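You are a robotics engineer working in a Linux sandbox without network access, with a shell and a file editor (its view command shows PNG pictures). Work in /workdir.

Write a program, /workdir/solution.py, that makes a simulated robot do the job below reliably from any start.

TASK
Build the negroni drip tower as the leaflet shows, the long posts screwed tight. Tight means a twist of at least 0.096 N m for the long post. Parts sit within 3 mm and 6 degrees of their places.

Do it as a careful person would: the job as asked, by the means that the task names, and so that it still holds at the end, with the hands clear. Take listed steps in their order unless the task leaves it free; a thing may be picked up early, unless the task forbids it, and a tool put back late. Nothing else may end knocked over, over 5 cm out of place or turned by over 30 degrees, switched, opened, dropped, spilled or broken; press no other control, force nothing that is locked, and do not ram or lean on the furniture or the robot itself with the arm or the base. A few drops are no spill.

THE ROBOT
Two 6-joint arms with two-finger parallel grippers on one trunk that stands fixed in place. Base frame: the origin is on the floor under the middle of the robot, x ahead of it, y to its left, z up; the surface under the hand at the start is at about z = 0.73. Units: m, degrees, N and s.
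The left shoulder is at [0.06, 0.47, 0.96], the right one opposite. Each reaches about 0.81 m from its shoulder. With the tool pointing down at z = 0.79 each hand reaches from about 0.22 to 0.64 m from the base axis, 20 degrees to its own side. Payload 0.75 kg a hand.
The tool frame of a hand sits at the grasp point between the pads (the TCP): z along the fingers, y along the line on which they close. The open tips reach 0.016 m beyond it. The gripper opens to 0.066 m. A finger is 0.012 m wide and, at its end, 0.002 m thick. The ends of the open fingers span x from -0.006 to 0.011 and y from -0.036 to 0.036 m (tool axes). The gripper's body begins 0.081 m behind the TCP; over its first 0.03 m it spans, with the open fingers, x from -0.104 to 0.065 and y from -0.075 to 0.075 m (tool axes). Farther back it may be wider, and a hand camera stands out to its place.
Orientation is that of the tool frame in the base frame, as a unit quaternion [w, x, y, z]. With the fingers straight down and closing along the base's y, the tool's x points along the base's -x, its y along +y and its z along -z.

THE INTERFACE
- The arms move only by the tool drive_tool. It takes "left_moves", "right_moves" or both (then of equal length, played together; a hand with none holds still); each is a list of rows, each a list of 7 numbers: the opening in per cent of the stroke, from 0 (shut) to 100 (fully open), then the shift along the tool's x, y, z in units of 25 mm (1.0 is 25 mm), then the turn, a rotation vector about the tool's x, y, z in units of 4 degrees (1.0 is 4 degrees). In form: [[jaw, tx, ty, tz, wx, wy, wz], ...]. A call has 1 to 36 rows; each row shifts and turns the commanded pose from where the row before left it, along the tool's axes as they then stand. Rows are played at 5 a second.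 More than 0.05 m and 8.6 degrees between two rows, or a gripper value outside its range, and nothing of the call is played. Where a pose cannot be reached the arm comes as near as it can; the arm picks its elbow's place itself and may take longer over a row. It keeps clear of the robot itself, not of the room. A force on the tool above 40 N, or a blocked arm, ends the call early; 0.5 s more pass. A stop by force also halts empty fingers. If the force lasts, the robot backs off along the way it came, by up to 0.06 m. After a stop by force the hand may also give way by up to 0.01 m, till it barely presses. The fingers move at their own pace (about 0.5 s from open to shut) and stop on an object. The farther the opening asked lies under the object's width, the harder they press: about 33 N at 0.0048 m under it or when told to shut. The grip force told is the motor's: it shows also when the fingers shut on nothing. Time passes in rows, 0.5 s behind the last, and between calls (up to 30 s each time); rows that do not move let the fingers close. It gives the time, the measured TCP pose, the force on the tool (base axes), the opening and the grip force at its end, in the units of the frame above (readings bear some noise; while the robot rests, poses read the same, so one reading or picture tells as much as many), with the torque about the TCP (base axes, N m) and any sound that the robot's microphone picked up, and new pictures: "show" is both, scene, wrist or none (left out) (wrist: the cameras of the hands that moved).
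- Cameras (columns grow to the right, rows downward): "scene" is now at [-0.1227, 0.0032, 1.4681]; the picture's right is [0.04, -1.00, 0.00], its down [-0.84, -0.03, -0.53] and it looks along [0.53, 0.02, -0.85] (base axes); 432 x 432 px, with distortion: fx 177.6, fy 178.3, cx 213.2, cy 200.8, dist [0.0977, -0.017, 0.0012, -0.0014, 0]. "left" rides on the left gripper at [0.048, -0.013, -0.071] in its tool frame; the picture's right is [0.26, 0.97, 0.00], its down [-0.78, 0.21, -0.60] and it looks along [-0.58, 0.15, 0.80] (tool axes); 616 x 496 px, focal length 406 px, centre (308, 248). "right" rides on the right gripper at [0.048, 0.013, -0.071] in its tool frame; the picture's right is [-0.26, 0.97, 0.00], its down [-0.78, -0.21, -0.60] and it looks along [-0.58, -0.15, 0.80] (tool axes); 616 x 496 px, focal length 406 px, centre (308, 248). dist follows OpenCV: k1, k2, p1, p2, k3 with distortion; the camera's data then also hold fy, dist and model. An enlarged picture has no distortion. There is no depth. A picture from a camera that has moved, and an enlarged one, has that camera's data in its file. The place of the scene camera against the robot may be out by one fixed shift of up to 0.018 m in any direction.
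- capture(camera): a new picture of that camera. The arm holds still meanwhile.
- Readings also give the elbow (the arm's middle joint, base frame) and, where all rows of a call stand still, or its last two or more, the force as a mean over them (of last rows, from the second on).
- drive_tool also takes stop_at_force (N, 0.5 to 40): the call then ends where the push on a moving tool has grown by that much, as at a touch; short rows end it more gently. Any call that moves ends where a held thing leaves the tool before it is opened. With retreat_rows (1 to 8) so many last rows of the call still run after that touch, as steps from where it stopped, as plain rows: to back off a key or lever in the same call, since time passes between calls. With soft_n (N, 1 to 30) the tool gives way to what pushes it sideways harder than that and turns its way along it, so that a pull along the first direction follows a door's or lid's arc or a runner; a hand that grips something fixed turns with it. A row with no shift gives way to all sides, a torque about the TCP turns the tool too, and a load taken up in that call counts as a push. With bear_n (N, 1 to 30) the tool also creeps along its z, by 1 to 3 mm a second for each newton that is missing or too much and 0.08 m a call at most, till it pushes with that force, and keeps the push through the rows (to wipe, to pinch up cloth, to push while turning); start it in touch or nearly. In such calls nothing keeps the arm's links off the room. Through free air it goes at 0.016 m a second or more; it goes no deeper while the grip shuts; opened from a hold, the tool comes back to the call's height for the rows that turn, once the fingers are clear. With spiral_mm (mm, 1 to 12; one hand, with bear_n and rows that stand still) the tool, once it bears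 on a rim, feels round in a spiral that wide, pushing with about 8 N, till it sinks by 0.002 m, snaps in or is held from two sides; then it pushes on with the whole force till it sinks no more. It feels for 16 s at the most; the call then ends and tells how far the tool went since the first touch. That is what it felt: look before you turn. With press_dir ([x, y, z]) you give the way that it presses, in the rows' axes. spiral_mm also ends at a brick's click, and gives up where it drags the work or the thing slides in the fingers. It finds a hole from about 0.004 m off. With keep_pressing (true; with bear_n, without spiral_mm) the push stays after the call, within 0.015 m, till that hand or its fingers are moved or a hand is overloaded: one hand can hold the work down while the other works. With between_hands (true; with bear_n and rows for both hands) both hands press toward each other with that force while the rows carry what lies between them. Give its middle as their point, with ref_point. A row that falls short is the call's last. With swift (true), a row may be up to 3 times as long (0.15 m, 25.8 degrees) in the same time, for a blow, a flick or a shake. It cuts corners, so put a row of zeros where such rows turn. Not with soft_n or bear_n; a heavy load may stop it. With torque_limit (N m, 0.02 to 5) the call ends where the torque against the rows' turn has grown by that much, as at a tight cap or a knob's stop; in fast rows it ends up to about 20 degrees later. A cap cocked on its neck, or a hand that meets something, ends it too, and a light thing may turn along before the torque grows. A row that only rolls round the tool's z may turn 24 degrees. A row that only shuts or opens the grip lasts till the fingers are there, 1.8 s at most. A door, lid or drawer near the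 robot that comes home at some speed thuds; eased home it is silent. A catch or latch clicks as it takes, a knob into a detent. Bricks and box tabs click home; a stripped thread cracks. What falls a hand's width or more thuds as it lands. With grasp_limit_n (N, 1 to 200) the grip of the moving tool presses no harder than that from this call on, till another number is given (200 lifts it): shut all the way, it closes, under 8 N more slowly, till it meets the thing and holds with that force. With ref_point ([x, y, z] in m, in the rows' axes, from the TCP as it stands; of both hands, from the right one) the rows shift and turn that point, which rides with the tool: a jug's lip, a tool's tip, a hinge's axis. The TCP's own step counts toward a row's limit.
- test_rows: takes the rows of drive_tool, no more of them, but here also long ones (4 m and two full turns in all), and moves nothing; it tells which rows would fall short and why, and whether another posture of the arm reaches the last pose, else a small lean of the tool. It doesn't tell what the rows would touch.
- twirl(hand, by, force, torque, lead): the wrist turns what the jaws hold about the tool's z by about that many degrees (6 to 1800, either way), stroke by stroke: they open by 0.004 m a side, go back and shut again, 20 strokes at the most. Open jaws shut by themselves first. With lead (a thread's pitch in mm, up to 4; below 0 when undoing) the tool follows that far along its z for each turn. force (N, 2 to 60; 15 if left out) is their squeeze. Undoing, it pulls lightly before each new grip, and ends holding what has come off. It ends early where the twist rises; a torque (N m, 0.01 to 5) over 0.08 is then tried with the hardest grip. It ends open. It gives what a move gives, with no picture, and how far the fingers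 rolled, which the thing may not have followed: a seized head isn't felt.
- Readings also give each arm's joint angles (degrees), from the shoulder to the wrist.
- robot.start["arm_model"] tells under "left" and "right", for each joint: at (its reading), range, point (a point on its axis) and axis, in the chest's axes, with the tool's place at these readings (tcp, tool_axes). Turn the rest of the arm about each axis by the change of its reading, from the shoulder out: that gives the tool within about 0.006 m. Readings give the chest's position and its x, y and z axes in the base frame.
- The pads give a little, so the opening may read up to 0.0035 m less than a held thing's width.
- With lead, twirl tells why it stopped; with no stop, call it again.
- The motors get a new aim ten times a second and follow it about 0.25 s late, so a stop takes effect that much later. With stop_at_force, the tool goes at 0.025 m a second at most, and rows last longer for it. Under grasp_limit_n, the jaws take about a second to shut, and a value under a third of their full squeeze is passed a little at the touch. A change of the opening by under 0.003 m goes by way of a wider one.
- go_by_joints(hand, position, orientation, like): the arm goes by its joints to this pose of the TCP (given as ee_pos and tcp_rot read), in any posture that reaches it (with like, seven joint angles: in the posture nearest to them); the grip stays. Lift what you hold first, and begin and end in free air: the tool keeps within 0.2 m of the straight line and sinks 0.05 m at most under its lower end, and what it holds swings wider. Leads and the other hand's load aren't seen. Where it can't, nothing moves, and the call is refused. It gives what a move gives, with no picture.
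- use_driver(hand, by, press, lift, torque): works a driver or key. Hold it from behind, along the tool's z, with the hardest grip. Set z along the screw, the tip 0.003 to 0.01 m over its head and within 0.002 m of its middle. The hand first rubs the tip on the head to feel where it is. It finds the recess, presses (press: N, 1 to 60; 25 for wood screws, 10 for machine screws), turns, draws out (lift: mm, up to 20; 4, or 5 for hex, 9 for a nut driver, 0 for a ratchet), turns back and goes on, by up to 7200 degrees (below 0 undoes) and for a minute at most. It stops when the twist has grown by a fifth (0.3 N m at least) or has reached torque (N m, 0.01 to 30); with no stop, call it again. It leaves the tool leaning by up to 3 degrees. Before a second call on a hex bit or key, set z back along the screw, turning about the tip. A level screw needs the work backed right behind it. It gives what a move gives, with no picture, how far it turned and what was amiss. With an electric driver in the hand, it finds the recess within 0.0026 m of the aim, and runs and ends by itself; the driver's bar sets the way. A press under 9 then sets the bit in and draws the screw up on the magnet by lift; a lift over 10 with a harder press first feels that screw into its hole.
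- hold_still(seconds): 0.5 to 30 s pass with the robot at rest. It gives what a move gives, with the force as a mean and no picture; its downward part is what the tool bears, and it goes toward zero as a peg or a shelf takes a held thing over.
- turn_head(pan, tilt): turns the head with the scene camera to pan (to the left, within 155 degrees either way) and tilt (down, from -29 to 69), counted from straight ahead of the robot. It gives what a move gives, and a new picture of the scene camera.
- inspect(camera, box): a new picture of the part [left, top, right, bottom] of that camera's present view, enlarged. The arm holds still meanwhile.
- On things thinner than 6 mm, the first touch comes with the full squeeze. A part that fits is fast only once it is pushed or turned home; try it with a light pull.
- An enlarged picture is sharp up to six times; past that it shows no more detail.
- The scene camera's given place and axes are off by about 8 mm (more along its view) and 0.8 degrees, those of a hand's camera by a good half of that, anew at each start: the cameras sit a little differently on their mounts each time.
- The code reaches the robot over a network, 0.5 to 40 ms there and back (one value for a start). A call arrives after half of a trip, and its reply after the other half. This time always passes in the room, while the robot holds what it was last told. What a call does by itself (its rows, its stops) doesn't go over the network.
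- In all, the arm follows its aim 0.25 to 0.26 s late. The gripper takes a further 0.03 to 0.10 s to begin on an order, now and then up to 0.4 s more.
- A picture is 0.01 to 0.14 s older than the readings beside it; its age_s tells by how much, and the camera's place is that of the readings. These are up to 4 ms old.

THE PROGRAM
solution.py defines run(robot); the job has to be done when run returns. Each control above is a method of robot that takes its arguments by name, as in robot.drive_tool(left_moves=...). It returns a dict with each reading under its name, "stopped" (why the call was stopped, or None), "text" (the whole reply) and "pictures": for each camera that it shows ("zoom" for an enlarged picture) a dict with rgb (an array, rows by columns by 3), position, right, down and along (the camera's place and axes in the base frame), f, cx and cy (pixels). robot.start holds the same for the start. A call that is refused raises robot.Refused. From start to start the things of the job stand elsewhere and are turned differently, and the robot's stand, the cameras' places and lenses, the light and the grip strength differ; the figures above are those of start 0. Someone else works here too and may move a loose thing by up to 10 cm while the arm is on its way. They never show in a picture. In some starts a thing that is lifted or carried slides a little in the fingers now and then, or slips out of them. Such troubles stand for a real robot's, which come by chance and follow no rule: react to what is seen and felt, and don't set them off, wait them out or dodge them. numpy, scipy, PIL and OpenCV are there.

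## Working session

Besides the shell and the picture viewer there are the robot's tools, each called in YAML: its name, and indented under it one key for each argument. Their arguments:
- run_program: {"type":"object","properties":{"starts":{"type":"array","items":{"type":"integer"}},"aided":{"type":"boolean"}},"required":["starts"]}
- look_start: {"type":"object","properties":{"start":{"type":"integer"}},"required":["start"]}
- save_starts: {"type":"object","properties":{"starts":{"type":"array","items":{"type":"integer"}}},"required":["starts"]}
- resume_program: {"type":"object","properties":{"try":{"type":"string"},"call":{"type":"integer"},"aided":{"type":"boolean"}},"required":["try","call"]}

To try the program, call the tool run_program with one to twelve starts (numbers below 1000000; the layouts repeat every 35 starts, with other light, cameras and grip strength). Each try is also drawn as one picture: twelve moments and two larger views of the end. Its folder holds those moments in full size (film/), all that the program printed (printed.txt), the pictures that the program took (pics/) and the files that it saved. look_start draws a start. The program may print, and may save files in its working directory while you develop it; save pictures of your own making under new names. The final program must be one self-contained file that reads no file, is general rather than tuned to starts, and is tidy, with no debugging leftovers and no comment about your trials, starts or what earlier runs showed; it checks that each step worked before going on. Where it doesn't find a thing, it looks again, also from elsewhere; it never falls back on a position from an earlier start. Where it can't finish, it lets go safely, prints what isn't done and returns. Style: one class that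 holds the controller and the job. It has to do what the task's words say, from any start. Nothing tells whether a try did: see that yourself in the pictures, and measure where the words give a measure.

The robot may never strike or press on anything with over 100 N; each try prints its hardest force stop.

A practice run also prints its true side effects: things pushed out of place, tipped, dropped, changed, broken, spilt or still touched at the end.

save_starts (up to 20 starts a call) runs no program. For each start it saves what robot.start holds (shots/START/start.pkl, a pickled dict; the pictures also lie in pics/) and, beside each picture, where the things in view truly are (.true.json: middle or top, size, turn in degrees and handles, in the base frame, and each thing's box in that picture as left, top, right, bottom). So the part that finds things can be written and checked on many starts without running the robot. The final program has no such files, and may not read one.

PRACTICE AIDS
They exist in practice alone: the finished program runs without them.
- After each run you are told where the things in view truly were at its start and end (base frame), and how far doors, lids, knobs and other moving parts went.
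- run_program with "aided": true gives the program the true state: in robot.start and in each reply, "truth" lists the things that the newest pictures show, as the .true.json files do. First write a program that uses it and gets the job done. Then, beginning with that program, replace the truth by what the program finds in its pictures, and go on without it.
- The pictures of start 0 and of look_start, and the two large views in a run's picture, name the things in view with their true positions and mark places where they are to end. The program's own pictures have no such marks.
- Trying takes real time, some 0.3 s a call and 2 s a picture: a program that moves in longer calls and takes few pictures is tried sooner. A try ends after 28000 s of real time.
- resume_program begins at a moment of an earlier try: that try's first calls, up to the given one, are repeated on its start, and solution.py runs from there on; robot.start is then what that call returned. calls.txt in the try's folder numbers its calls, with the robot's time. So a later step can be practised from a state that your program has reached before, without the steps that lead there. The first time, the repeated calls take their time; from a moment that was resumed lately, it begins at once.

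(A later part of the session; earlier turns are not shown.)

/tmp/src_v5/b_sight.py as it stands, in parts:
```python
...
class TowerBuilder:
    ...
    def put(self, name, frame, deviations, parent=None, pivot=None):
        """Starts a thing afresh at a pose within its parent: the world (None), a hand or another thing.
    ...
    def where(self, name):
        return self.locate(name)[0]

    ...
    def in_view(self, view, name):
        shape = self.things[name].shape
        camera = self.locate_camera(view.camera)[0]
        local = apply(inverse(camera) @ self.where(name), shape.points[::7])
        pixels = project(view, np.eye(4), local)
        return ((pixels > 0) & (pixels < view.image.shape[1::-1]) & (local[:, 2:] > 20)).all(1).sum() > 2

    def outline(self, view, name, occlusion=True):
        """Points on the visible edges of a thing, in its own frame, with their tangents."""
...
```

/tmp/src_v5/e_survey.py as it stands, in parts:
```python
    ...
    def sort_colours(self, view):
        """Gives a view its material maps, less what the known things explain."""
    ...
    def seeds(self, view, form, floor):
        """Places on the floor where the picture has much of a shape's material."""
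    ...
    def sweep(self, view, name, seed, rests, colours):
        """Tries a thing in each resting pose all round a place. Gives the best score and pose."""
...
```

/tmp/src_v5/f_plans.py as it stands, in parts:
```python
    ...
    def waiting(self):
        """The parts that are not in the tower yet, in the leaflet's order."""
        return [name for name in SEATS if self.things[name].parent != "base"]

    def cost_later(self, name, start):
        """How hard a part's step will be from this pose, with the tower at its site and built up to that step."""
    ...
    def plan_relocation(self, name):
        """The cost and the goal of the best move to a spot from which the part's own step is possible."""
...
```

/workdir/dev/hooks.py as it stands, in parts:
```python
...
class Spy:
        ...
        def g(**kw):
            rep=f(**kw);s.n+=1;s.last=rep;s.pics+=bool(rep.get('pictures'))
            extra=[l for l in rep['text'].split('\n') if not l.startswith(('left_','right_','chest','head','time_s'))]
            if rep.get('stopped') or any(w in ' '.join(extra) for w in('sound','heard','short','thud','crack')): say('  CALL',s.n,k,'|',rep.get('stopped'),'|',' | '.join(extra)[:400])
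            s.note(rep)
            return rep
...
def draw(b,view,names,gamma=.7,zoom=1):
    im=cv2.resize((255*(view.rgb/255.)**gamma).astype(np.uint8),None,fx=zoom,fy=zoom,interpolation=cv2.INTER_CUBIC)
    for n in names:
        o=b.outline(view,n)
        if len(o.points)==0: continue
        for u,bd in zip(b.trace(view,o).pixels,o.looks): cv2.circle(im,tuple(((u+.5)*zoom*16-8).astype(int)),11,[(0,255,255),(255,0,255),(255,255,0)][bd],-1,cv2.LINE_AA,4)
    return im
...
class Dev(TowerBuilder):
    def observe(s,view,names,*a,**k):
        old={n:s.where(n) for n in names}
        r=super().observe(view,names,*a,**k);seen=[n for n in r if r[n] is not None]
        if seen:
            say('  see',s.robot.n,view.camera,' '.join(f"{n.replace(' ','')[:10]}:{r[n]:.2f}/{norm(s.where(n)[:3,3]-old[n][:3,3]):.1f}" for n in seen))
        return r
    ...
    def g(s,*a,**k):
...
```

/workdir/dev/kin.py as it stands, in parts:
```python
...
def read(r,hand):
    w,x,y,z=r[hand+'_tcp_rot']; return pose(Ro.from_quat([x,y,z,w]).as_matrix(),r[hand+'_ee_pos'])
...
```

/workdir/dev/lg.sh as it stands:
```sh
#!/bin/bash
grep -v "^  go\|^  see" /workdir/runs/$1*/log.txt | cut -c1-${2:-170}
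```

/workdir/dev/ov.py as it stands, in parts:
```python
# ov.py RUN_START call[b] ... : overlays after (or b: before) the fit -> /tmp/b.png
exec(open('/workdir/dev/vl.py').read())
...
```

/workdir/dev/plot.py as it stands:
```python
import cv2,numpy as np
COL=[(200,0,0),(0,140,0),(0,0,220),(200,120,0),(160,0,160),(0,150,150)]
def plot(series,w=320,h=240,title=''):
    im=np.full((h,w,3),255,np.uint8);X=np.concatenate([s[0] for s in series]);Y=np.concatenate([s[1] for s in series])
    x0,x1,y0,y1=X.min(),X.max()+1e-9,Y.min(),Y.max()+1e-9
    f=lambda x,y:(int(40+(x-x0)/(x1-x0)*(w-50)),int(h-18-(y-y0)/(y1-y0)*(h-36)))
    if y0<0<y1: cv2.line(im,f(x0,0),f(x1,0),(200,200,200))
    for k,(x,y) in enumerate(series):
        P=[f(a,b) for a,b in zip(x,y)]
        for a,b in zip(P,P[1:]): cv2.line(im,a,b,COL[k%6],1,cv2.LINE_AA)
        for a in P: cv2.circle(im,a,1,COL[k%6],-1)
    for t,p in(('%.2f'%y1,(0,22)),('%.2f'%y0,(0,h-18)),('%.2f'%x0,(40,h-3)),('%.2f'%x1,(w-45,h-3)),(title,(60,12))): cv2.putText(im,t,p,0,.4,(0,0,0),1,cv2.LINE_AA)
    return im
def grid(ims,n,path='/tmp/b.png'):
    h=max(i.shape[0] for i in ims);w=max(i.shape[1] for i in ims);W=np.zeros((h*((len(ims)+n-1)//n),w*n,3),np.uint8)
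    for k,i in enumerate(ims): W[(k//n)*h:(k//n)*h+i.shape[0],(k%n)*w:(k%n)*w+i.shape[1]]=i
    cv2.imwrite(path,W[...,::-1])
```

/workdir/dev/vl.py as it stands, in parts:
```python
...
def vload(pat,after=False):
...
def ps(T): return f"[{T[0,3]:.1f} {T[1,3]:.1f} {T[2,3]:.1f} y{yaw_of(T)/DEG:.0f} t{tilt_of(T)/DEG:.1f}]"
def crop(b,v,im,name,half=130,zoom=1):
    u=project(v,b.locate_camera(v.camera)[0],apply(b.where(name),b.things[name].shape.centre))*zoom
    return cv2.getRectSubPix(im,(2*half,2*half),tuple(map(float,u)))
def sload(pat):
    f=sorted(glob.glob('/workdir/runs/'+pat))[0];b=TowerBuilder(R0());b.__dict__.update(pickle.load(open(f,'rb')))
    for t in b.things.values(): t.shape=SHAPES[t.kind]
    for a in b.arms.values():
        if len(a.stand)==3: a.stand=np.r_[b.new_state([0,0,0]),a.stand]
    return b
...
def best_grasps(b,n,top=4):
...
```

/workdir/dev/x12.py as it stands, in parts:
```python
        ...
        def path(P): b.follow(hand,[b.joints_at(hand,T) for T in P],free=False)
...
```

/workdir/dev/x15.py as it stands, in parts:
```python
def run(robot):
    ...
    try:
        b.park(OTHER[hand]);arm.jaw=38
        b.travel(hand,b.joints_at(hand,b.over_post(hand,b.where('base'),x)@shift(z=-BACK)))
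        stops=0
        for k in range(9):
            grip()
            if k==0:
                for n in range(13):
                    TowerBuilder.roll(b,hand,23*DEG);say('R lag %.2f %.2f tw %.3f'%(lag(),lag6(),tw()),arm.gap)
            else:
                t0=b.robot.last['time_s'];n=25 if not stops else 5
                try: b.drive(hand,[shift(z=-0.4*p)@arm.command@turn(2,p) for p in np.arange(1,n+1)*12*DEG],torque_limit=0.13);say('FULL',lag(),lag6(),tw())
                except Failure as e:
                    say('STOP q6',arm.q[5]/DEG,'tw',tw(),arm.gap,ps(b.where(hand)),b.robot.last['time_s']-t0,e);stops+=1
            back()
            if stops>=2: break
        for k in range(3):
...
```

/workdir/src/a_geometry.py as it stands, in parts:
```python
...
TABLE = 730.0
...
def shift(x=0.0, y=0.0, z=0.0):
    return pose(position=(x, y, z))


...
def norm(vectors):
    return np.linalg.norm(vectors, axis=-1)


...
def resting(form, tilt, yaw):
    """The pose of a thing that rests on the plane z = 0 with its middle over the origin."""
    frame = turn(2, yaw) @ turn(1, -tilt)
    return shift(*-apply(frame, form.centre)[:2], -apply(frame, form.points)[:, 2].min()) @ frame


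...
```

```bash
cd /workdir && for k in 9 10; do echo == $k; dev/lg.sh 033_start$k 190 | grep -v "^left off\|^right off\|^scene\|  roll"; done
```

```text
== 9
work[] call 0 t=0.0 cpu=0
  find_all 15 missing []
  ex 52 spreader [ 332 -496  738] err[-10   2   1] t0/0
  ex 54 lid [ 228 -427  743] err[-12   2   0] t0/0
  ex 56 finial 2 [ 332 -405  739] err[  64 -338   -4] t90/0 LOST
  ex 64 valve [ 332 -405  740] err[-8 -1 -6] t60/61 dyaw-54.8
  ex 67 reservoir [ 564 -372  753] err[-12   3  -2] t54/54
  ex 69 chamber [ 375 -272  758] err[-12   4   0] t0/0
  ex 71 basket [ 267 -180  748] err[-12   3   0] t0/0
  ex 73 flask [ 364 -164  763] err[-11   5   0] t0/0
  ex 75 finial 1 [257 -63 743] err[-11   4   0] t0/0
  ex 77 funnel [526 -61 746] err[-11   4   0] t0/0
  find_all 77 missing ['finial 2']
scan[] call 77 t=265.0 cpu=80
  find_all 79 missing ['finial 2']
  find_all 81 missing []
  ex 83 finial 2 [217 -66 743] err[-12   5   0] t0/0
  label 1 base [372  10 743] err[-11   5   0] t0/0 dyaw-0.4
  site [371.6 9.8 729.9 y98 t0.2] [330.0 24.0 729.9 y98 t0.2]
drag[] call 90 t=319.3 cpu=91
  dragged base [341  30 743] err[-11   5   0] t0/0 dyaw0.5 site [330.0 24.0 729.9 y98 t0.2]
drag[] call 105 t=356.7 cpu=92
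  dragged base [341  30 743] err[-12   5   0] t0/0 dyaw-0.5 site [330.0 24.0 729.9 y98 t0.2]
drag[] call 123 t=390.5 cpu=93
  dragged base [341  30 743] err[-12   5   0] t0/0 dyaw-0.4 site [330.0 24.0 729.9 y98 t0.2]
relocate['finial 1'] call 138 t=420.1 cpu=100
relocate['valve'] call 138 t=420.1 cpu=108
  held right tilt 60 gap 27.2 cost 14
  lower 154 valve -0.9
install['long post 1'] call 157 t=491.3 cpu=118
  held left tilt 10 gap 19.6 cost 0
  slid 169 long post 1 [-0.1 -0.1 106.2 y-135 t170.2]
  slid 181 long post 1 [0.2 0.2 106.2 y-135 t170.2]
  lower 181 long post 1 -0.2
  seat 184 long post 1 [353 -36 825] err[-12   4   1] t0/0
screw_in['long post 1'] call 184 t=544.2 cpu=120
  CALL 230 drive_tool | stopped in row 18 (right hand): the torque grew by the amount asked; the commanded pose is now the measured one | right joints allow a turn about the tool's z of: [80
install['long post 2'] call 242 t=666.4 cpu=121
  held left tilt 0 gap 19.6 cost 0
  lower 263 long post 2 -0.2
  seat 266 long post 2 [329  92 825] err[-37 130  -2] t0/1 (old)
screw_in['long post 2'] call 266 t=718.1 cpu=124
  CALL 302 drive_tool | stopped in row 19 (left hand): the torque grew by the amount asked; the commanded pose is now the measured one | left joints allow a turn about the tool's z of: [80.0
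install['flask'] call 316 t=816.2 cpu=125
  held right tilt 0 gap 22.7 cost 2
  slid 330 flask [3.1 2.8 78.1 y-135 t176.7]
  slid 337 flask [3.6 3.3 77.9 y-135 t176.7]
  lower 337 flask 1.7
  misfit flask 0.99 [-0.3 -0.6 2.5 y-90 t0.6]
  misfit flask 0.99 [-0.3 -0.6 2.5 y-90 t0.6]
  seat 340 flask [340  30 783] err[-13   4   0] t0/0
install['funnel'] call 340 t=867.5 cpu=127
  held right tilt 20 gap 29.4 cost 2
  lower 360 funnel -0.3
  seat 363 funnel [341  30 816] err[-12   4   0] t0/0
install['dark shelf'] call 363 t=906.5 cpu=129
  held left tilt 0 gap 52.9 cost 1
  lower 386 dark shelf -0.4
  seat 389 dark shelf [340  30 873] err[-12   4   0] t0/0 dyaw-0.3
install['chamber'] call 389 t=963.2 cpu=132
  held right tilt 10 gap 46.8 cost 1
  slid 401 chamber [2.4 -1.3 48.5 y150 t170.1]
  lower 415 chamber 0.8
  seat 418 chamber [341  30 885] err[-10   3  -1] t0/0
install['basket'] call 418 t=1022.5 cpu=136
  held right tilt 10 gap 45.4 cost 2
  slid 437 basket [-0.3 0.1 48.2 y-45 t174.1]
  lower 437 basket -2.9
  seat 440 basket [340  30 905] err[-12   4   0] t0/0
install['spreader'] call 440 t=1068.6 cpu=140
  held right tilt 10 gap 45.1 cost 4
  slid 451 spreader [-0.7 -0.7 29.7 y45 t170.7]
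  lower 461 spreader -0.4
  seat 464 spreader [340  30 925] err[-11   5   0] t0/0
install['short post 1'] call 464 t=1119.4 cpu=143
  held left tilt 20 gap 19.6 cost 1
  slid 485 short post 1 [1.7 1.7 44.5 y-135 t159.3]
  lower 487 short post 1 0.4
  seat 490 short post 1 [349 -36 927] err[-12   4   0] t0/0
install['short post 2'] call 490 t=1173.3 cpu=145
  held left tilt 20 gap 19.6 cost 1
  slid 497 short post 2 [1.2 1.2 42.6 y-135 t159.4]
  slid 508 short post 2 [1.1 1.2 42.7 y-135 t158.2]
  lower 510 short post 2 0.6
  seat 513 short post 2 [331  95 927] err[-12   4   0] t0/0
install['pale shelf'] call 513 t=1215.0 cpu=149
  CALL 521 drive_tool | stopped in row 7 (left hand): the held thing left the tool; the commanded pose is now the measured one | left joints allow a turn about the tool's z of: [100.0, -240.
!! call 521 pick['pale shelf'] Failure the left arm was stopped: stopped in row 7 (left hand): the held thing left the tool; the commanded pose is now the measured one ['pick', 'slide', 'fol
withdraw[] call 521 t=1232.8 cpu=150
work[] call 525 t=1243.5 cpu=150
  find_all 536 missing []
  find_all 536 missing []
scan[] call 536 t=None cpu=154
relocate['finial 1'] call 536 t=None cpu=157
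install['pale shelf'] call 536 t=None cpu=191
  held left tilt 10 gap 52.9 cost 1
  lower 555 pale shelf 0.8
  seat 558 pale shelf [340  30 959] err[-12   4   0] t0/0 dyaw-0.4
install['finial 1'] call 558 t=1317.9 cpu=193
  held right tilt 35 gap 16.8 cost 20
  slid 585 finial 1 [0.2 -2.1 25.2 y-75 t144.6]
  lower 587 finial 1 -0.4
  seat 590 finial 1 [351 -35 977] err[-10   5   0] t0/0
install['finial 2'] call 590 t=1385.7 cpu=199
  CALL 597 drive_tool | stopped in row 7 (right hand): the held thing left the tool; the commanded pose is now the measured one | right joints allow a turn about the tool's z of: [310.0, -30
!! call 597 pick['finial 2'] Failure the right arm was stopped: stopped in row 7 (right hand): the held thing left the tool; the commanded pose is now the measured one ['pick', 'slide', 'fol
withdraw[] call 597 t=1405.2 cpu=201
work[] call 603 t=1420.1 cpu=202
  find_all 614 missing []
!! call 616 examine['finial 2'] Failure there is no free place to look from ['examine', 'look_at', 'visit']
withdraw[] call 616 t=1430.9 cpu=205
work[] call 620 t=1441.6 cpu=205
  find_all 631 missing []
  find_all 631 missing []
scan[] call 631 t=None cpu=206
relocate['finial 2'] call 631 t=None cpu=208
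install['finial 2'] call 631 t=None cpu=248
relocate['finial 2'] call 631 t=None cpu=249
!! call 631 install['finial 2'] Failure there is no way to bring the finial 2 to its place ['install']
withdraw[] call 631 t=None cpu=288
work[] call 632 t=1474.5 cpu=288
  find_all 643 missing []
  find_all 643 missing []
scan[] call 643 t=None cpu=290
relocate['finial 2'] call 643 t=None cpu=291
install['finial 2'] call 643 t=None cpu=330
relocate['finial 2'] call 643 t=None cpu=331
!! call 643 install['finial 2'] Failure there is no way to bring the finial 2 to its place ['install']
withdraw[] call 643 t=None cpu=368
END calls 644 pics 197 cpu 368 wall 1246 undone ['finial 2', 'valve', 'reservoir', 'lid']
OFF ['long post[-1  5  8] t1 y0(old)', 'finial[  14 -128 -234] t0 y0', 'valve[ 586  -21 -216] t0 y-10', 'reservoir[ 428  166 -250] t54 y0', 'lid[ 435 -174 -298] t0 y0']
== 10
work[] call 0 t=0.0 cpu=1
  find_all 15 missing []
  ex 49 basket [ 409 -482  749] err[-4 -4  1] t0/0
  ex 51 lid [ 297 -364  743] err[-5 -3  0] t0/0
  ex 55 chamber [ 558 -291  760] err[-5 -6 -5] t1/0
  ex 59 valve [ 285 -285  751] err[ 0 -5  0] t0/0 dyaw88.8
  ex 61 reservoir [ 455 -269  761] err[-4 -3  1] t0/0
  ex 63 spreader [ 428 -223  738] err[-4 -2  1] t0/0
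  ex 65 flask [ 357 -138  763] err[-3 -2  0] t0/0
  ex 67 finial 1 [375 -38 743] err[-5 -1  0] t0/0
  ex 69 finial 2 [283 -35 743] err[-4 -1  0] t0/0
  ex 71 funnel [588 -25 746] err[-4 -2  0] t0/0
  find_all 71 missing []
scan[] call 71 t=233.1 cpu=73
  label 1 base [480 -22 743] err[-4 -1  0] t0/0 dyaw-0.0
  site [480.1 -22.3 729.9 y93 t0.1] [372.0 24.0 729.9 y93 t0.1]
relocate['finial 1'] call 78 t=263.6 cpu=80
  held right tilt 0 gap 16.5 cost 5
  lower 94 finial 1 0.4
drag[] call 97 t=324.1 cpu=87
  dragged base [360  34 743] err[-4 -1  0] t0/0 dyaw0.5 site [372.0 24.0 729.9 y93 t0.1]
drag[] call 118 t=379.5 cpu=88
  dragged base [371  22 743] err[-4 -1  0] t0/0 dyaw0.4 site [372.0 24.0 729.9 y93 t0.1]
relocate['finial 2'] call 132 t=408.4 cpu=96
  held left tilt 0 gap 16.8 cost 6
  lower 148 finial 2 -1.1
  ex 153 finial 2 [491 464 743] err[-4 -1  0] t1/0
install['long post 1'] call 153 t=462.4 cpu=105
  held left tilt 20 gap 19.5 cost 1
  slid 171 long post 1 [-0.8 -1.1 106.9 y-120 t160.8]
  lower 173 long post 1 0.3
  seat 176 long post 1 [369 -45 825] err[-5 -1  1] t0/0
screw_in['long post 1'] call 176 t=505.4 cpu=107
  CALL 214 drive_tool | stopped in row 20 (right hand): the torque grew by the amount asked; the commanded pose is now the measured one | right joints allow a turn about the tool's z of: [60
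install['long post 2'] call 228 t=619.9 cpu=109
  held left tilt 10 gap 19.5 cost 0
  slid 250 long post 2 [0.3 0.8 105.1 y-120 t170.7]
  lower 250 long post 2 -0.1
  seat 253 long post 2 [370  84 825] err[  1 129   5] t0/0 (old)
screw_in['long post 2'] call 253 t=672.6 cpu=111
  CALL 287 drive_tool | stopped in row 17 (left hand): the torque grew by the amount asked; the commanded pose is now the measured one | left joints allow a turn about the tool's z of: [90.0
install['flask'] call 301 t=769.9 cpu=113
  held right tilt 0 gap 22.6 cost 3
  slid 314 flask [3.0 2.9 72.6 y-135 t179.7]
  lower 326 flask 6.4
  lower 339 flask 6.3
  lower 350 flask 0.8
  seat 353 flask [364  18 783] err[-6 -3  0] t0/0
install['funnel'] call 353 t=865.8 cpu=117
  held right tilt 40 gap 29.6 cost 6
  lower 377 funnel 0.7
  seat 380 funnel [365  18 816] err[-5 -3  0] t0/0
install['dark shelf'] call 380 t=917.0 cpu=120
  held left tilt 0 gap 53.0 cost 1
  lower 403 dark shelf -0.1
  seat 406 dark shelf [365  19 873] err[-4 -1  0] t0/0 dyaw0.2
install['chamber'] call 406 t=977.1 cpu=123
  held right tilt 10 gap 45.8 cost 2
  slid 417 chamber [1.0 0.3 44.0 y-165 t168.6]
  lower 430 chamber 1.0
  seat 433 chamber [365  19 885] err[-5 -2 -1] t0/0
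install['basket'] call 433 t=1034.1 cpu=127
  held right tilt 10 gap 44.6 cost 3
  slid 447 basket [-0.1 0.7 50.6 y105 t169.7]
  lower 456 basket -1.3
  seat 459 basket [366  19 905] err[-4 -1  0] t0/0
install['spreader'] call 459 t=1088.3 cpu=130
!! call 465 pick['spreader'] Failure the spreader is not where it was ['pick', 'grip', 'miss']
withdraw[] call 465 t=1103.4 cpu=131
work[] call 470 t=1116.6 cpu=132
  find_all 481 missing []
  ex 483 spreader [ 359 -258  738] err[-4 -2  1] t0/0
  find_all 483 missing []
scan[] call 483 t=1127.1 cpu=134
install['spreader'] call 483 t=1127.1 cpu=137
  held right tilt 10 gap 45.0 cost 3
  slid 495 spreader [1.2 -0.7 30.4 y150 t168.9]
  lower 503 spreader -0.3
  seat 506 spreader [366  19 925] err[-4 -1  0] t0/0
install['short post 1'] call 506 t=1170.3 cpu=139
  held left tilt 20 gap 19.7 cost 1
  lower 530 short post 1 0.9
  seat 533 short post 1 [361 -47 927] err[-4 -1  0] t0/0
install['short post 2'] call 533 t=1226.8 cpu=141
  held left tilt 30 gap 19.7 cost 2
  slid 553 short post 2 [1.4 1.4 44.9 y-135 t148.8]
  lower 555 short post 2 0.7
  seat 558 short post 2 [371  84 927] err[-3 -2  0] t0/0
install['pale shelf'] call 558 t=1271.0 cpu=143
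  held left tilt 10 gap 53.0 cost 1
  slid 579 pale shelf [-4.1 0.1 15.0 y0 t170.1]
  lower 579 pale shelf 1.1
  seat 582 pale shelf [366  18 959] err[-4 -2  0] t0/0 dyaw0.3
install['finial 1'] call 582 t=1317.8 cpu=146
  held right tilt 10 gap 16.8 cost 5
  CALL 595 drive_tool | stopped in row 18 (right hand): the held thing left the tool; the commanded pose is now the measured one | right joints allow a turn about the tool's z of: [150.0, -2
!! call 595 install['finial 1'] Failure the right arm was stopped: stopped in row 18 (right hand): the held thing left the tool; the commanded pose is now the measured one ['install', 'place
withdraw[] call 595 t=1350.1 cpu=147
work[] call 599 t=1360.7 cpu=147
  find_all 610 missing ['finial 1']
  find_all 610 missing ['finial 1']
scan[] call 610 t=None cpu=150
  find_all 612 missing ['finial 1']
  find_all 614 missing ['finial 1']
  find_all 616 missing ['finial 1']
  find_all 618 missing ['finial 1']
  find_all 620 missing ['finial 1']
  find_all 622 missing ['finial 1']
  find_all 626 missing ['finial 1']
  find_all 628 missing ['finial 1']
  find_all 632 missing ['finial 1']
  find_all 634 missing ['finial 1']
  find_all 636 missing ['finial 1']
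  find_all 638 missing ['finial 1']
  find_all 641 missing ['finial 1']
  find_all 643 missing ['finial 1']
  find_all 646 missing ['finial 1']
  find_all 648 missing ['finial 1']
  find_all 650 missing ['finial 1']
  find_all 652 missing ['finial 1']
!! call 652 work[] Failure not found: finial 1 ['work', 'survey']
withdraw[] call 652 t=1504.4 cpu=166
work[] call 656 t=1512.2 cpu=166
  find_all 667 missing ['finial 1']
  find_all 667 missing ['finial 1']
scan[] call 667 t=None cpu=168
  find_all 669 missing []
  ex 672 finial 1 [ 549 -292  739] err[ 16  12 -28] t90/90 LOST
  find_all 674 missing []
  ex 676 finial 1 [ 541 -321  739] err[  8 -17 -28] t90/90 LOST
  find_all 678 missing []
  ex 684 finial 1 [ 545 -324  739] err[ 12 -20 -28] t90/90 LOST
  find_all 686 missing []
  ex 694 finial 1 [ 530 -311  743] err[ -3  -7 -24] t2/90
relocate['finial 1'] call 694 t=1599.2 cpu=182
install['finial 1'] call 694 t=1599.2 cpu=212
relocate['finial 1'] call 694 t=1599.2 cpu=213
relocate['reservoir'] call 694 t=1599.2 cpu=241
  held right tilt 0 gap 51.2 cost 0
  lower 706 reservoir 0.5
relocate['finial 1'] call 709 t=1653.9 cpu=244
!! call 709 install['finial 1'] Failure there is no way to bring the finial 1 to its place ['install']
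withdraw[] call 709 t=1653.9 cpu=272
work[] call 713 t=1692.8 cpu=272
  find_all 724 missing []
  find_all 724 missing []
scan[] call 724 t=None cpu=274
relocate['finial 1'] call 724 t=None cpu=275
install['finial 1'] call 724 t=None cpu=302
relocate['finial 1'] call 724 t=None cpu=304
!! call 724 install['finial 1'] Failure there is no way to bring the finial 1 to its place ['install']
withdraw[] call 724 t=None cpu=333
END calls 725 pics 235 cpu 333 wall 1314 undone ['finial 1', 'finial 2', 'valve', 'reservoir', 'lid']
OFF ['long post[-1  5  1] t0 y0(old)', 'finial[ 246  186 -210] t90 y0', 'finial[-387   95 -234] t0 y0', 'valve[ 305  -63 -216] t0 y66', 'reservoir[ 268   86 -244] t0 y0', 'lid[ 385  -40 -298
```

View /workdir/runs/033_start10/film.png

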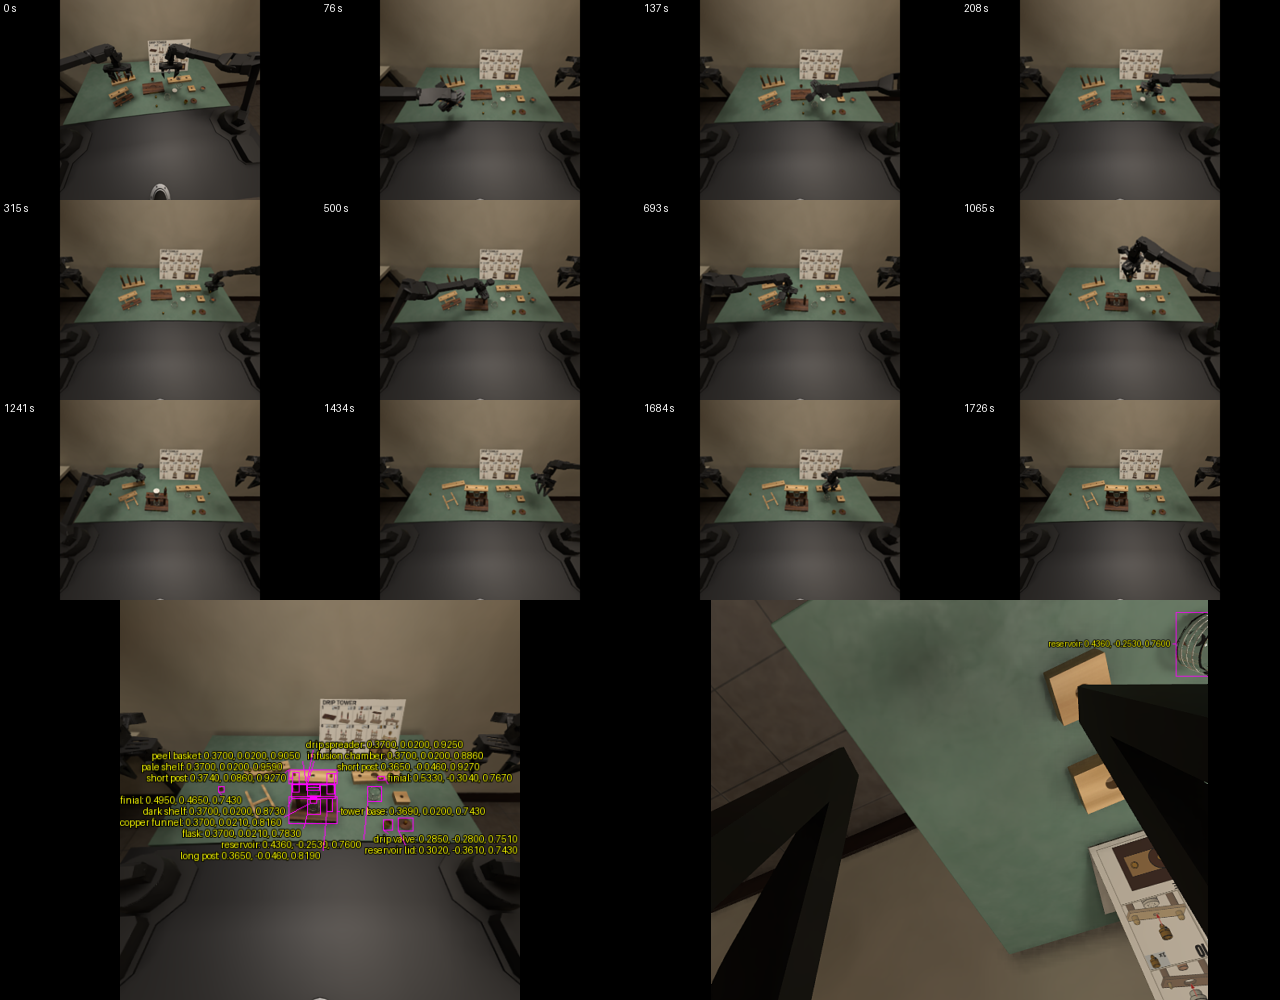

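```bash
cd /workdir && dev/lg.sh 033_start8 170 | sed -n 1,45p; dev/lg.sh 033_start8 170 | grep -A28 "CALL 348"
```

```text
work[] call 0 t=0.0 cpu=0
  find_all 16 missing []
  ex 53 lid [ 314 -375  743] err[11  3  0] t0/0
  ex 55 funnel [ 629 -355  746] err[11  5  0] t0/0
  ex 57 reservoir [ 273 -276  758] err[10  4  1] t90/90
  ex 59 spreader [ 343 -235  738] err[10  4  1] t0/0
  ex 63 valve [ 637 -229  751] err[14  7  0] t0/0 dyaw-89.3
  ex 65 chamber [ 427 -199  758] err[ 82 -15   0] t180/0 LOST
  ex 67 finial 2 [ 307 -123  743] err[9 4 0] t0/0
  ex 69 flask [ 426 -104  763] err[9 5 0] t0/0
  ex 73 basket [658  68 748] err[9 6 0] t0/0
  ex 75 finial 1 [570 160 743] err[8 6 0] t0/0
  find_all 75 missing ['chamber']
scan[] call 75 t=260.3 cpu=77
  find_all 79 missing ['chamber']
  find_all 81 missing ['chamber']
  find_all 83 missing ['chamber']
  find_all 85 missing ['chamber']
  find_all 88 missing ['chamber']
  find_all 90 missing ['chamber']
  find_all 93 missing ['chamber']
  find_all 95 missing ['chamber']
  find_all 97 missing ['chamber']
  find_all 99 missing ['chamber']
  find_all 103 missing ['chamber']
  find_all 105 missing ['chamber']
  find_all 108 missing ['chamber']
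  find_all 110 missing ['chamber']
  find_all 112 missing ['chamber']
  find_all 114 missing ['chamber']
  find_all 119 missing ['chamber']
  find_all 121 missing ['chamber']
!! call 121 work[] Failure not found: chamber ['work', 'survey']
withdraw[] call 121 t=469.3 cpu=152
work[] call 126 t=484.3 cpu=152
  find_all 137 missing []
  ex 139 chamber [ 356 -179  758] err[11  5  0] t0/0
  find_all 139 missing []
scan[] call 139 t=500.4 cpu=161
  label -1 base [371  74 743] err[9 5 0] t0/0 dyaw0.6
left off [-0.58  0.12  0.15  1.27  1.31 -1.76] stand [-0.1  -0.07] [12.26  5.2   1.63] mount [-0.28 -0.   -0.02] [ 4.7  -2.85  1.9 ]
right off [ 1.83 -0.4  -0.17 -4.88 -0.71  2.02] stand [-0.55  0.57] [8.37 6.5  1.76] mount [ 0.04 -0.02  0.02] [ 0.06  0.73 -3.79]
scene [-0.38 -0.53  0.29] [4.29 1.29 5.54]
  site [370.8 73.8 730.0 y118 t0.1] [344.0 24.0 730.0 y118 t0.1]
drag[] call 143 t=520.3 cpu=172
  CALL 348 drive_tool | stopped in row 8 (right hand): the held thing left the tool; the commanded pose is now the measured one | right joints allow a turn about the tool
!! call 348 install['funnel'] Failure the right arm was stopped: stopped in row 8 (right hand): the held thing left the tool; the commanded pose is now the measured one [
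withdraw[] call 348 t=952.9 cpu=194
work[] call 353 t=964.5 cpu=194
  find_all 364 missing []
  ex 368 funnel [ 645 -332  742] err[12  6 -2] t60/61
  find_all 368 missing []
scan[] call 368 t=986.7 cpu=202
relocate['funnel'] call 368 t=986.7 cpu=202
  held right tilt 75 gap 29.1 cost 11
  lower 383 funnel -0.1
  ex 388 funnel [ 431 -425  742] err[ 9  4 -2] t62/61
relocate['reservoir'] call 388 t=1050.2 cpu=228
install['funnel'] call 388 t=1050.2 cpu=232
  held right tilt 30 gap 28.8 cost 4
  lower 405 funnel -0.1
  seat 408 funnel [341  19 816] err[8 5 0] t0/0
install['dark shelf'] call 408 t=1097.3 cpu=234
  held left tilt 0 gap 52.9 cost 1
  slid 426 dark shelf [-3.0 -0.1 13.0 y0 t178.8]
  lower 428 dark shelf -0.3
  seat 431 dark shelf [341  19 873] err[8 6 0] t0/0 dyaw-0.3
install['chamber'] call 431 t=1149.7 cpu=236
  held right tilt 10 gap 46.5 cost 0
  lower 455 chamber 0.4
  seat 458 chamber [341  19 886] err[8 7 0] t0/0
install['basket'] call 458 t=1205.7 cpu=239
  held left tilt 43 gap 45.1 cost 8
  slid 473 basket [-8.0 4.4 45.6 y150 t137.3]
```

```bash
cd /workdir
cat > /tmp/a.py <<'EOF'
exec(open('/workdir/dev/vl.py').read())
import time
b=sload('033_start9/st/0138_relocate.pkl')
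for n in b.waiting(): print(n,ps(b.where(n)),'%.1f'%b.cost_later(n,b.where(n)))
for n in ('finial 1','finial 2'):
    t=time.process_time();c,g=b.plan_relocation(n);print(n,c,g and ps(g.frames[0]),time.process_time()-t);best_grasps(b,n)
b=sload('033_start9/st/0631_install.pkl');n='finial 2';print(ps(b.where(n)));best_grasps(b,n)
EOF
OMP_NUM_THREADS=1 python3 /tmp/a.py; cat dev/lib.py | head -30
```

```text
long post 1 [540.0 331.9 739.9 y-72 t0.2] 0.3
long post 2 [558.6 274.8 740.0 y-72 t0.2] 0.0
flask [363.5 -164.0 730.0 y0 t0.0] 2.5
funnel [525.7 -60.4 729.8 y-0 t0.1] 3.4
dark shelf [336.6 233.1 744.0 y91 t0.0] 0.5
chamber [375.0 -272.0 730.0 y0 t0.1] 0.9
basket [266.6 -179.4 730.0 y-0 t0.0] 2.0
spreader [331.2 -495.0 730.0 y0 t0.1] 3.6
short post 1 [577.1 217.9 752.1 y-72 t0.1] 0.6
short post 2 [595.6 160.4 752.1 y-72 t0.1] 1.3
pale shelf [436.8 234.9 744.2 y91 t0.3] 1.1
finial 1 [256.6 -62.6 729.8 y0 t0.1] 15.2
finial 2 [216.7 -66.0 730.0 y0 t0.0] 13.8
valve [349.6 -405.2 728.8 y69 t59.9] inf
reservoir [539.8 -372.5 737.0 y-173 t54.5] 11.1
lid [228.0 -425.7 730.0 y0 t0.0] 4.0
finial 1 10.256457316512687 [491.8 -472.0 730.0 y0 t0.0] 6.337949158000001
   12.2 right (-35, 0, 3.5, 0) [  54.   56.   67.   22.   83. -148.] [10. 37. 29.] 33 [(7, 0, 'table'), (7, 1, 'table')]
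   16.3 right (-35, 0, 3.5, 0) [  52.   52.   75.   28.   75. -140.] [10. 37. 28.] 33 [(7, 0, 'table'), (7, 1, 'table')]
   6.5 right (-35, 0, 3.5, 0) [  57.   59.   60.   16.   90. -157.] [ 8. 35. 28.] 33 [(5, 1, 'base'), (7, 0, 'table')]
   5.2 left (-35, 0, 3.5, 0) [  56.   63.   52.   40.   72. -105.] [ 8. 35. 28.] 33 [(5, 1, 'base'), (7, 0, 'table')]
finial 2 14.559766494003444 [491.8 476.0 730.0 y0 t0.0] 13.004744196
   24.1 right (-35, 0, 3.5, 0) [  54.   44.   92.   37.   60. -134.] [10. 26. 27.] 33 [(7, 0, 'finial 1'), (7, 0, 'table')]
   20.4 right (-35, 0, 3.5, 0) [  56.   48.   84.   30.   69. -140.] [10. 30. 28.] 33 [(7, 0, 'table'), (7, 1, 'table')]
   16.9 right (-35, 0, 3.5, 0) [  58.   51.   76.   24.   77. -147.] [10. 26. 28.] 33 [(7, 0, 'table'), (7, 1, 'table')]
   12.5 right (-35, 0, 3.5, 0) [  60.   54.   70.   18.   84. -155.] [ 9. 19. 26.] 33 [(6, 1, 'finial 1'), (7, 0, 'table')]
[230.7 -71.3 739.0 y148 t91.6]
   17.9 right (-120, 0, 0, 0) [  54.   35.  112.   60.   33. -150.] [-2.  7. 16.] 33 [(-5, 1, 'table'), (3, 2, 'plate')]
   19.0 right (120, 0, 0, 0) [ 53.  36. 112.  59.  33.  29.] [-2.  7. 16.] 33 [(-5, 0, 'table'), (0, 4, 'plate')]
   26.6 right (-105, 0, 0, 0) [  62.   37.  101.   20.   41. -103.] [-5.  8.  8.] 33 [(-1, 2, 'plate'), (1, 0, 'table')]
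   26.5 right (105, 0, 0, 0) [ 61.  37. 101.  20.  41.  76.] [-8. 10.  5.] 33 [(-8, 4, 'plate'), (-2, 2, 'plate')]
import glob,pickle,sys,time,json
for _f in sorted(glob.glob('/workdir/src/[a-z]_*.py')): pass
exec(compile(''.join(open(f).read() for f in sorted(glob.glob('/workdir/src/[a-y]_*.py'))),'/tmp/all.py','exec'))
open('/tmp/all.py','w').write(''.join(open(f).read() for f in sorted(glob.glob('/workdir/src/[a-y]_*.py'))))
from plot import grid,plot
np.set_printoptions(precision=2,suppress=True,linewidth=220)
KIND={'tower base':'base','copper funnel':'funnel','infusion chamber':'chamber','peel basket':'basket','drip spreader':'spreader','drip valve':'valve','reservoir lid':'lid'}
def truthposes(truth):
    out={};n={}
    for t in truth:
        k=KIND.get(t['name'],t['name'])
        if k not in SHAPES: continue
        name=k
        if k in('long post','short post','finial'): n[k]=n.get(k,0)+1;name=f'{k} {n[k]}'
        T=shift(t['centre'][0]*1e3,t['centre'][1]*1e3,t['foot_top_z'][0]*1e3)@turn(2,t['yaw']*DEG)
        if k=='valve': T=T@turn(2,-np.pi/2)@shift(-5.5)
        out[name]=T
    return out
def draw(b,view,names,gamma=.7,zoom=1):
    im=cv2.resize((255*(view.rgb/255.)**gamma).astype(np.uint8),None,fx=zoom,fy=zoom,interpolation=cv2.INTER_CUBIC)
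    for n in names:
        o=b.outline(view,n)
        if len(o.points)==0: continue
        for u,bd in zip(b.trace(view,o).pixels,o.looks): cv2.circle(im,tuple(((u+.5)*zoom*16-8).astype(int)),13,[(0,255,255),(255,0,255),(255,255,0)][bd],-1,cv2.LINE_AA,4)
    return im
def calstr(b):
    return '\n'.join(f"{h} off {b.mean[a.offsets]/DEG} stand {b.mean[a.stand[:2]]/DEG} {b.mean[a.stand[3:]]} mount {b.mean[a.mount[:3]]/DEG} {b.mean[a.mount[3:]]}" for h,a in b.arms.items())+f"\nscene {b.mean[b.scene.mount[:3]]/DEG} {b.mean[b.scene.mount[3:]]}"
```

```bash
cd /workdir && sed -n 322,346p src/a_geometry.py; grep -n "lower 587\|install\['finial 2'\] call 590" -A14 runs/033_start9/log.txt | cut -c1-170 | tail -22; grep -B8 -A3 "CALL 595" runs/033_start10/log.txt | cut -c1-200; grep -B4 "CALL 348" runs/033_start8/log.txt | cut -c1-200; grep -n "^59[3-5]\|^ *59[3-5] " runs/033_start10/calls.txt | cut -c1-250
```

```text
        grid = np.array(list(itertools.product(*axes)))
        points = (grid[((grid == 0) | (grid == 1)).any(1)] - (0.5, 0.5, 0)) * piece.size
    return apply(piece.frame, points)


def shape(material, *pieces, grips=()):
    """A thing's shape. A grip is (width, lowest height for the fingertips, top of the gripped band)."""
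    result, first = cloud(np.vstack([skin(piece) for piece in pieces])), pieces[0]
    result.pieces, result.grips, result.height = pieces, grips, result.points[:, 2].max()
    result.material, result.round, result.glass = material, first.round, material == "glass"
    result.size_error = 0.2 / (grips[0][0] if grips else 2 * result.radius)
    local = apply(inverse(first.frame), result.points)
    face = result.points if first.round else result.points[(local[:, 2] > first.size[2] - 0.1)
                                                           & (distance_to(first, local - UP) < 0)]
    if material == "steel":
        face = np.vstack([ring(radius, result.height - sunk, 4)[0] for radius, sunk in ((24, 0), (9, 7), (4, 7))])
    if material == "paper":
        face = face[face[:, 2] < 60]
    result.level = face[:, 2].mean()
    result.inside = (face + 0.15 * (face.mean(0) - face))[np.random.default_rng(0).permutation(len(face))[:60]]
    result.body = hull(np.vstack([ring(1.05 * r, z, 99)[0] for r, z in first.profile]) if first.round else result.points)
    return result


def leanings(profile):
723:  lower 587 finial 1 -0.4
724-  go 589 r 8 q [57  3 98 -3 40  6] err [-0.28  1.3   2.51] 0.37 F [5.7 7.7 0. ] gap 32.8
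725-  see 590 right spreader:0.39/0.3 shortpost2:0.86/0.2 paleshelf:0.61/0.4 finial1:0.84/1.4
726-  see 590 right spreader:0.40/0.5 shortpost2:0.87/0.3 paleshelf:0.60/0.4 finial1:0.85/1.5
727-  seat 590 finial 1 [351 -35 977] err[-10   5   0] t0/0
728:install['finial 2'] call 590 t=1385.7 cpu=199
729-  go 592 r 40 q [  41   37  109   63   57 -140] err [4.67 1.03 0.66] 1.17 F [-3.8 -3.9  3.5] gap 32.8
730-  see 593 right finial2:0.99/2.7
731-  see 593 right base:0.49/0.7
732-  go 594 r 3 q [  44   39  108   66   55 -142] err [2.65 1.33 0.28] 0.69 F [-4.5 -4.2  3.9] gap 32.8
733-  go 595 r 5 q [  48   43  107   70   52 -144] err [ 0.56 -0.69 -0.56] 0.16 F [-3.6 -3.8  3.7] gap 32.8
734-  CALL 597 drive_tool | stopped in row 7 (right hand): the held thing left the tool; the commanded pose is now the measured one | right joints allow a turn about the 
735-!! call 597 pick['finial 2'] Failure the right arm was stopped: stopped in row 7 (right hand): the held thing left the tool; the commanded pose is now the measured on
736-withdraw[] call 597 t=1405.2 cpu=201
737-  go 601 r 9 q [  41   32  108   60   59 -135] err [ 3.22 -0.39 -3.07] 0.43 F [ 1.5  2.7 -6.1] gap 12.0
738-  go 603 r 40 q [ -5 -21 114   0  87   0] err [ 1.95 -0.38  1.32] 0.49 F [ 6.3 -1.   1.7] gap 12.0
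739-work[] call 603 t=1420.1 cpu=202
740-  see 614 scene base:0.95/0.2
741-  see 614 scene valve:0.65/0.0
742-  see 614 scene reservoir:0.53/0.0
  go 587 r 3 q [  4  29 106 -16  38  53] err [-0.04 -0.24  0.02] 0.30 F [-7.2  0.1  3.3] gap 33.0
  go 588 r 5 q [  3  34 105 -17  33  54] err [-0.21  1.22  0.01] 0.27 F [-7.1  0.   3. ] gap 33.0
  go 589 r 1 q [  3  34 105 -17  33  54] err [1.39 0.32 0.01] 0.41 F [ 0.3 -0.4  4.3] gap 33.0
  go 590 r 1 q [  3  34 105 -17  33  54] err [ 0.59 -0.88 -0.59] 0.35 F [3.6 0.3 1.6] gap 33.0
  go 591 r 1 q [  3  34 105 -17  33  54] err [-1.21 -0.38 -0.69] 0.30 F [-7.  -0.8  1.8] gap 33.0
  go 593 r 6 q [  3  29 105 -15  39  52] err [-0.33  0.02 -0.72] 0.22 F [ 1.   0.1 -5.5] gap 16.8
  held right tilt 10 gap 16.8 cost 5
  see 594 right finial1:1.00/0.2
  CALL 595 drive_tool | stopped in row 18 (right hand): the held thing left the tool; the commanded pose is now the measured one | right joints allow a turn about the tool's z of: [150.0, -200.0] | st
!! call 595 install['finial 1'] Failure the right arm was stopped: stopped in row 18 (right hand): the held thing left the tool; the commanded pose is now the measured one ['install', 'place', 'hover'
withdraw[] call 595 t=1350.1 cpu=147
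  go 599 r 33 q [ -5 -21 114   0  87   0] err [1.35 0.72 2.22] 0.18 F [6.  0.4 1.4] gap 12.0
  go 344 r 1 q [ 9 52 66  6 53 -7] err [-0.48  0.39  0.27] 0.14 F [-7.8 -1.6  1.7] gap 45.6
  go 346 r 6 q [ 9 48 65  6 58 -7] err [-1.5  -0.18 -2.02] 0.58 F [ 2.8  1.1 -5.6] gap 29.1
  held right tilt 10 gap 29.1 cost 1
  see 347 right funnel:0.96/0.2
  CALL 348 drive_tool | stopped in row 8 (right hand): the held thing left the tool; the commanded pose is now the measured one | right joints allow a turn about the tool's z of: [180.0, -160.0] | sto
593:593 1344.8 s drive_tool
594:594 1345.6 s drive_tool
595:595 1350.1 s drive_tool
```

```bash
cd /workdir && cat > /tmp/a.py <<'EOF'
exec(open('/workdir/dev/vl.py').read())
ims=[]
for f in sorted(glob.glob('/workdir/runs/033_start8/vw/0*.pkl')):
    k=int(os.path.basename(f)[:4])
    if not 63<k<122: continue
    b,v=vload('033_start8/vw/'+os.path.basename(f));n='chamber'
    if v.camera=='scene': continue
    b.put(n,shift(356,-179,730),[0,0,0,3,3,0])
    if b.in_view(v,n):
        o=b.outline(v,n)
        if o.share>.7:
            b.things[n].lost=True;b.sort_colours(v);form=b.things[n].shape
            sd=b.seeds(v,form,TABLE);d=[round(norm(s[:2]-(356,-179))) for s in sd]
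            sc=b.sweep(v,n,np.array([356,-179,730.]),[resting(form,0,0)],v.materials)
            print(k,v.camera,'%.2f %.2f'%(o.share,o.scale),len(o.points),'seeds',sorted(d)[:3],len(d),'sweep %.2f'%sc[0])
            b.put(n,shift(356,-179,730),[0,0,0,3,3,0]);print('   ',b.observe(v,[n]))
            if len(ims)<3: ims.append(np.vstack([crop(b,v,draw(b,v,[],zoom=2),n,150,2),crop(b,v,draw(b,v,[n],zoom=2),n,150,2),crop(b,v,cv2.resize(np.dstack([v.unexplained['glass']*255]*3).astype(np.uint8),None,fx=2,fy=2),n,150,2)]))
cv2.imwrite('/tmp/b.png',np.hstack(ims)[...,::-1])
EOF
OMP_NUM_THREADS=1 python3 /tmp/a.py
```

```text
65 right 0.81 1.50 184 seeds [151, 163, 188] 12 sweep 0.55
    {'chamber': np.float64(0.3611111111111111)}
67 right 1.00 2.00 266 seeds [130, 165, 175] 12 sweep 0.37
    {'chamber': np.float64(0.2537878787878788)}
83 right 1.00 1.58 206 seeds [137, 140, 143] 12 sweep 0.33
    {'chamber': np.float64(0.28431372549019607)}
88 left 1.00 0.75 114 seeds [14, 24, 49] 12 sweep 0.24
    {'chamber': np.float64(0.20175438596491227)}
97 right 1.00 1.45 202 seeds [162, 199, 235] 12 sweep 0.26
    {'chamber': np.float64(0.33663366336633666)}
```

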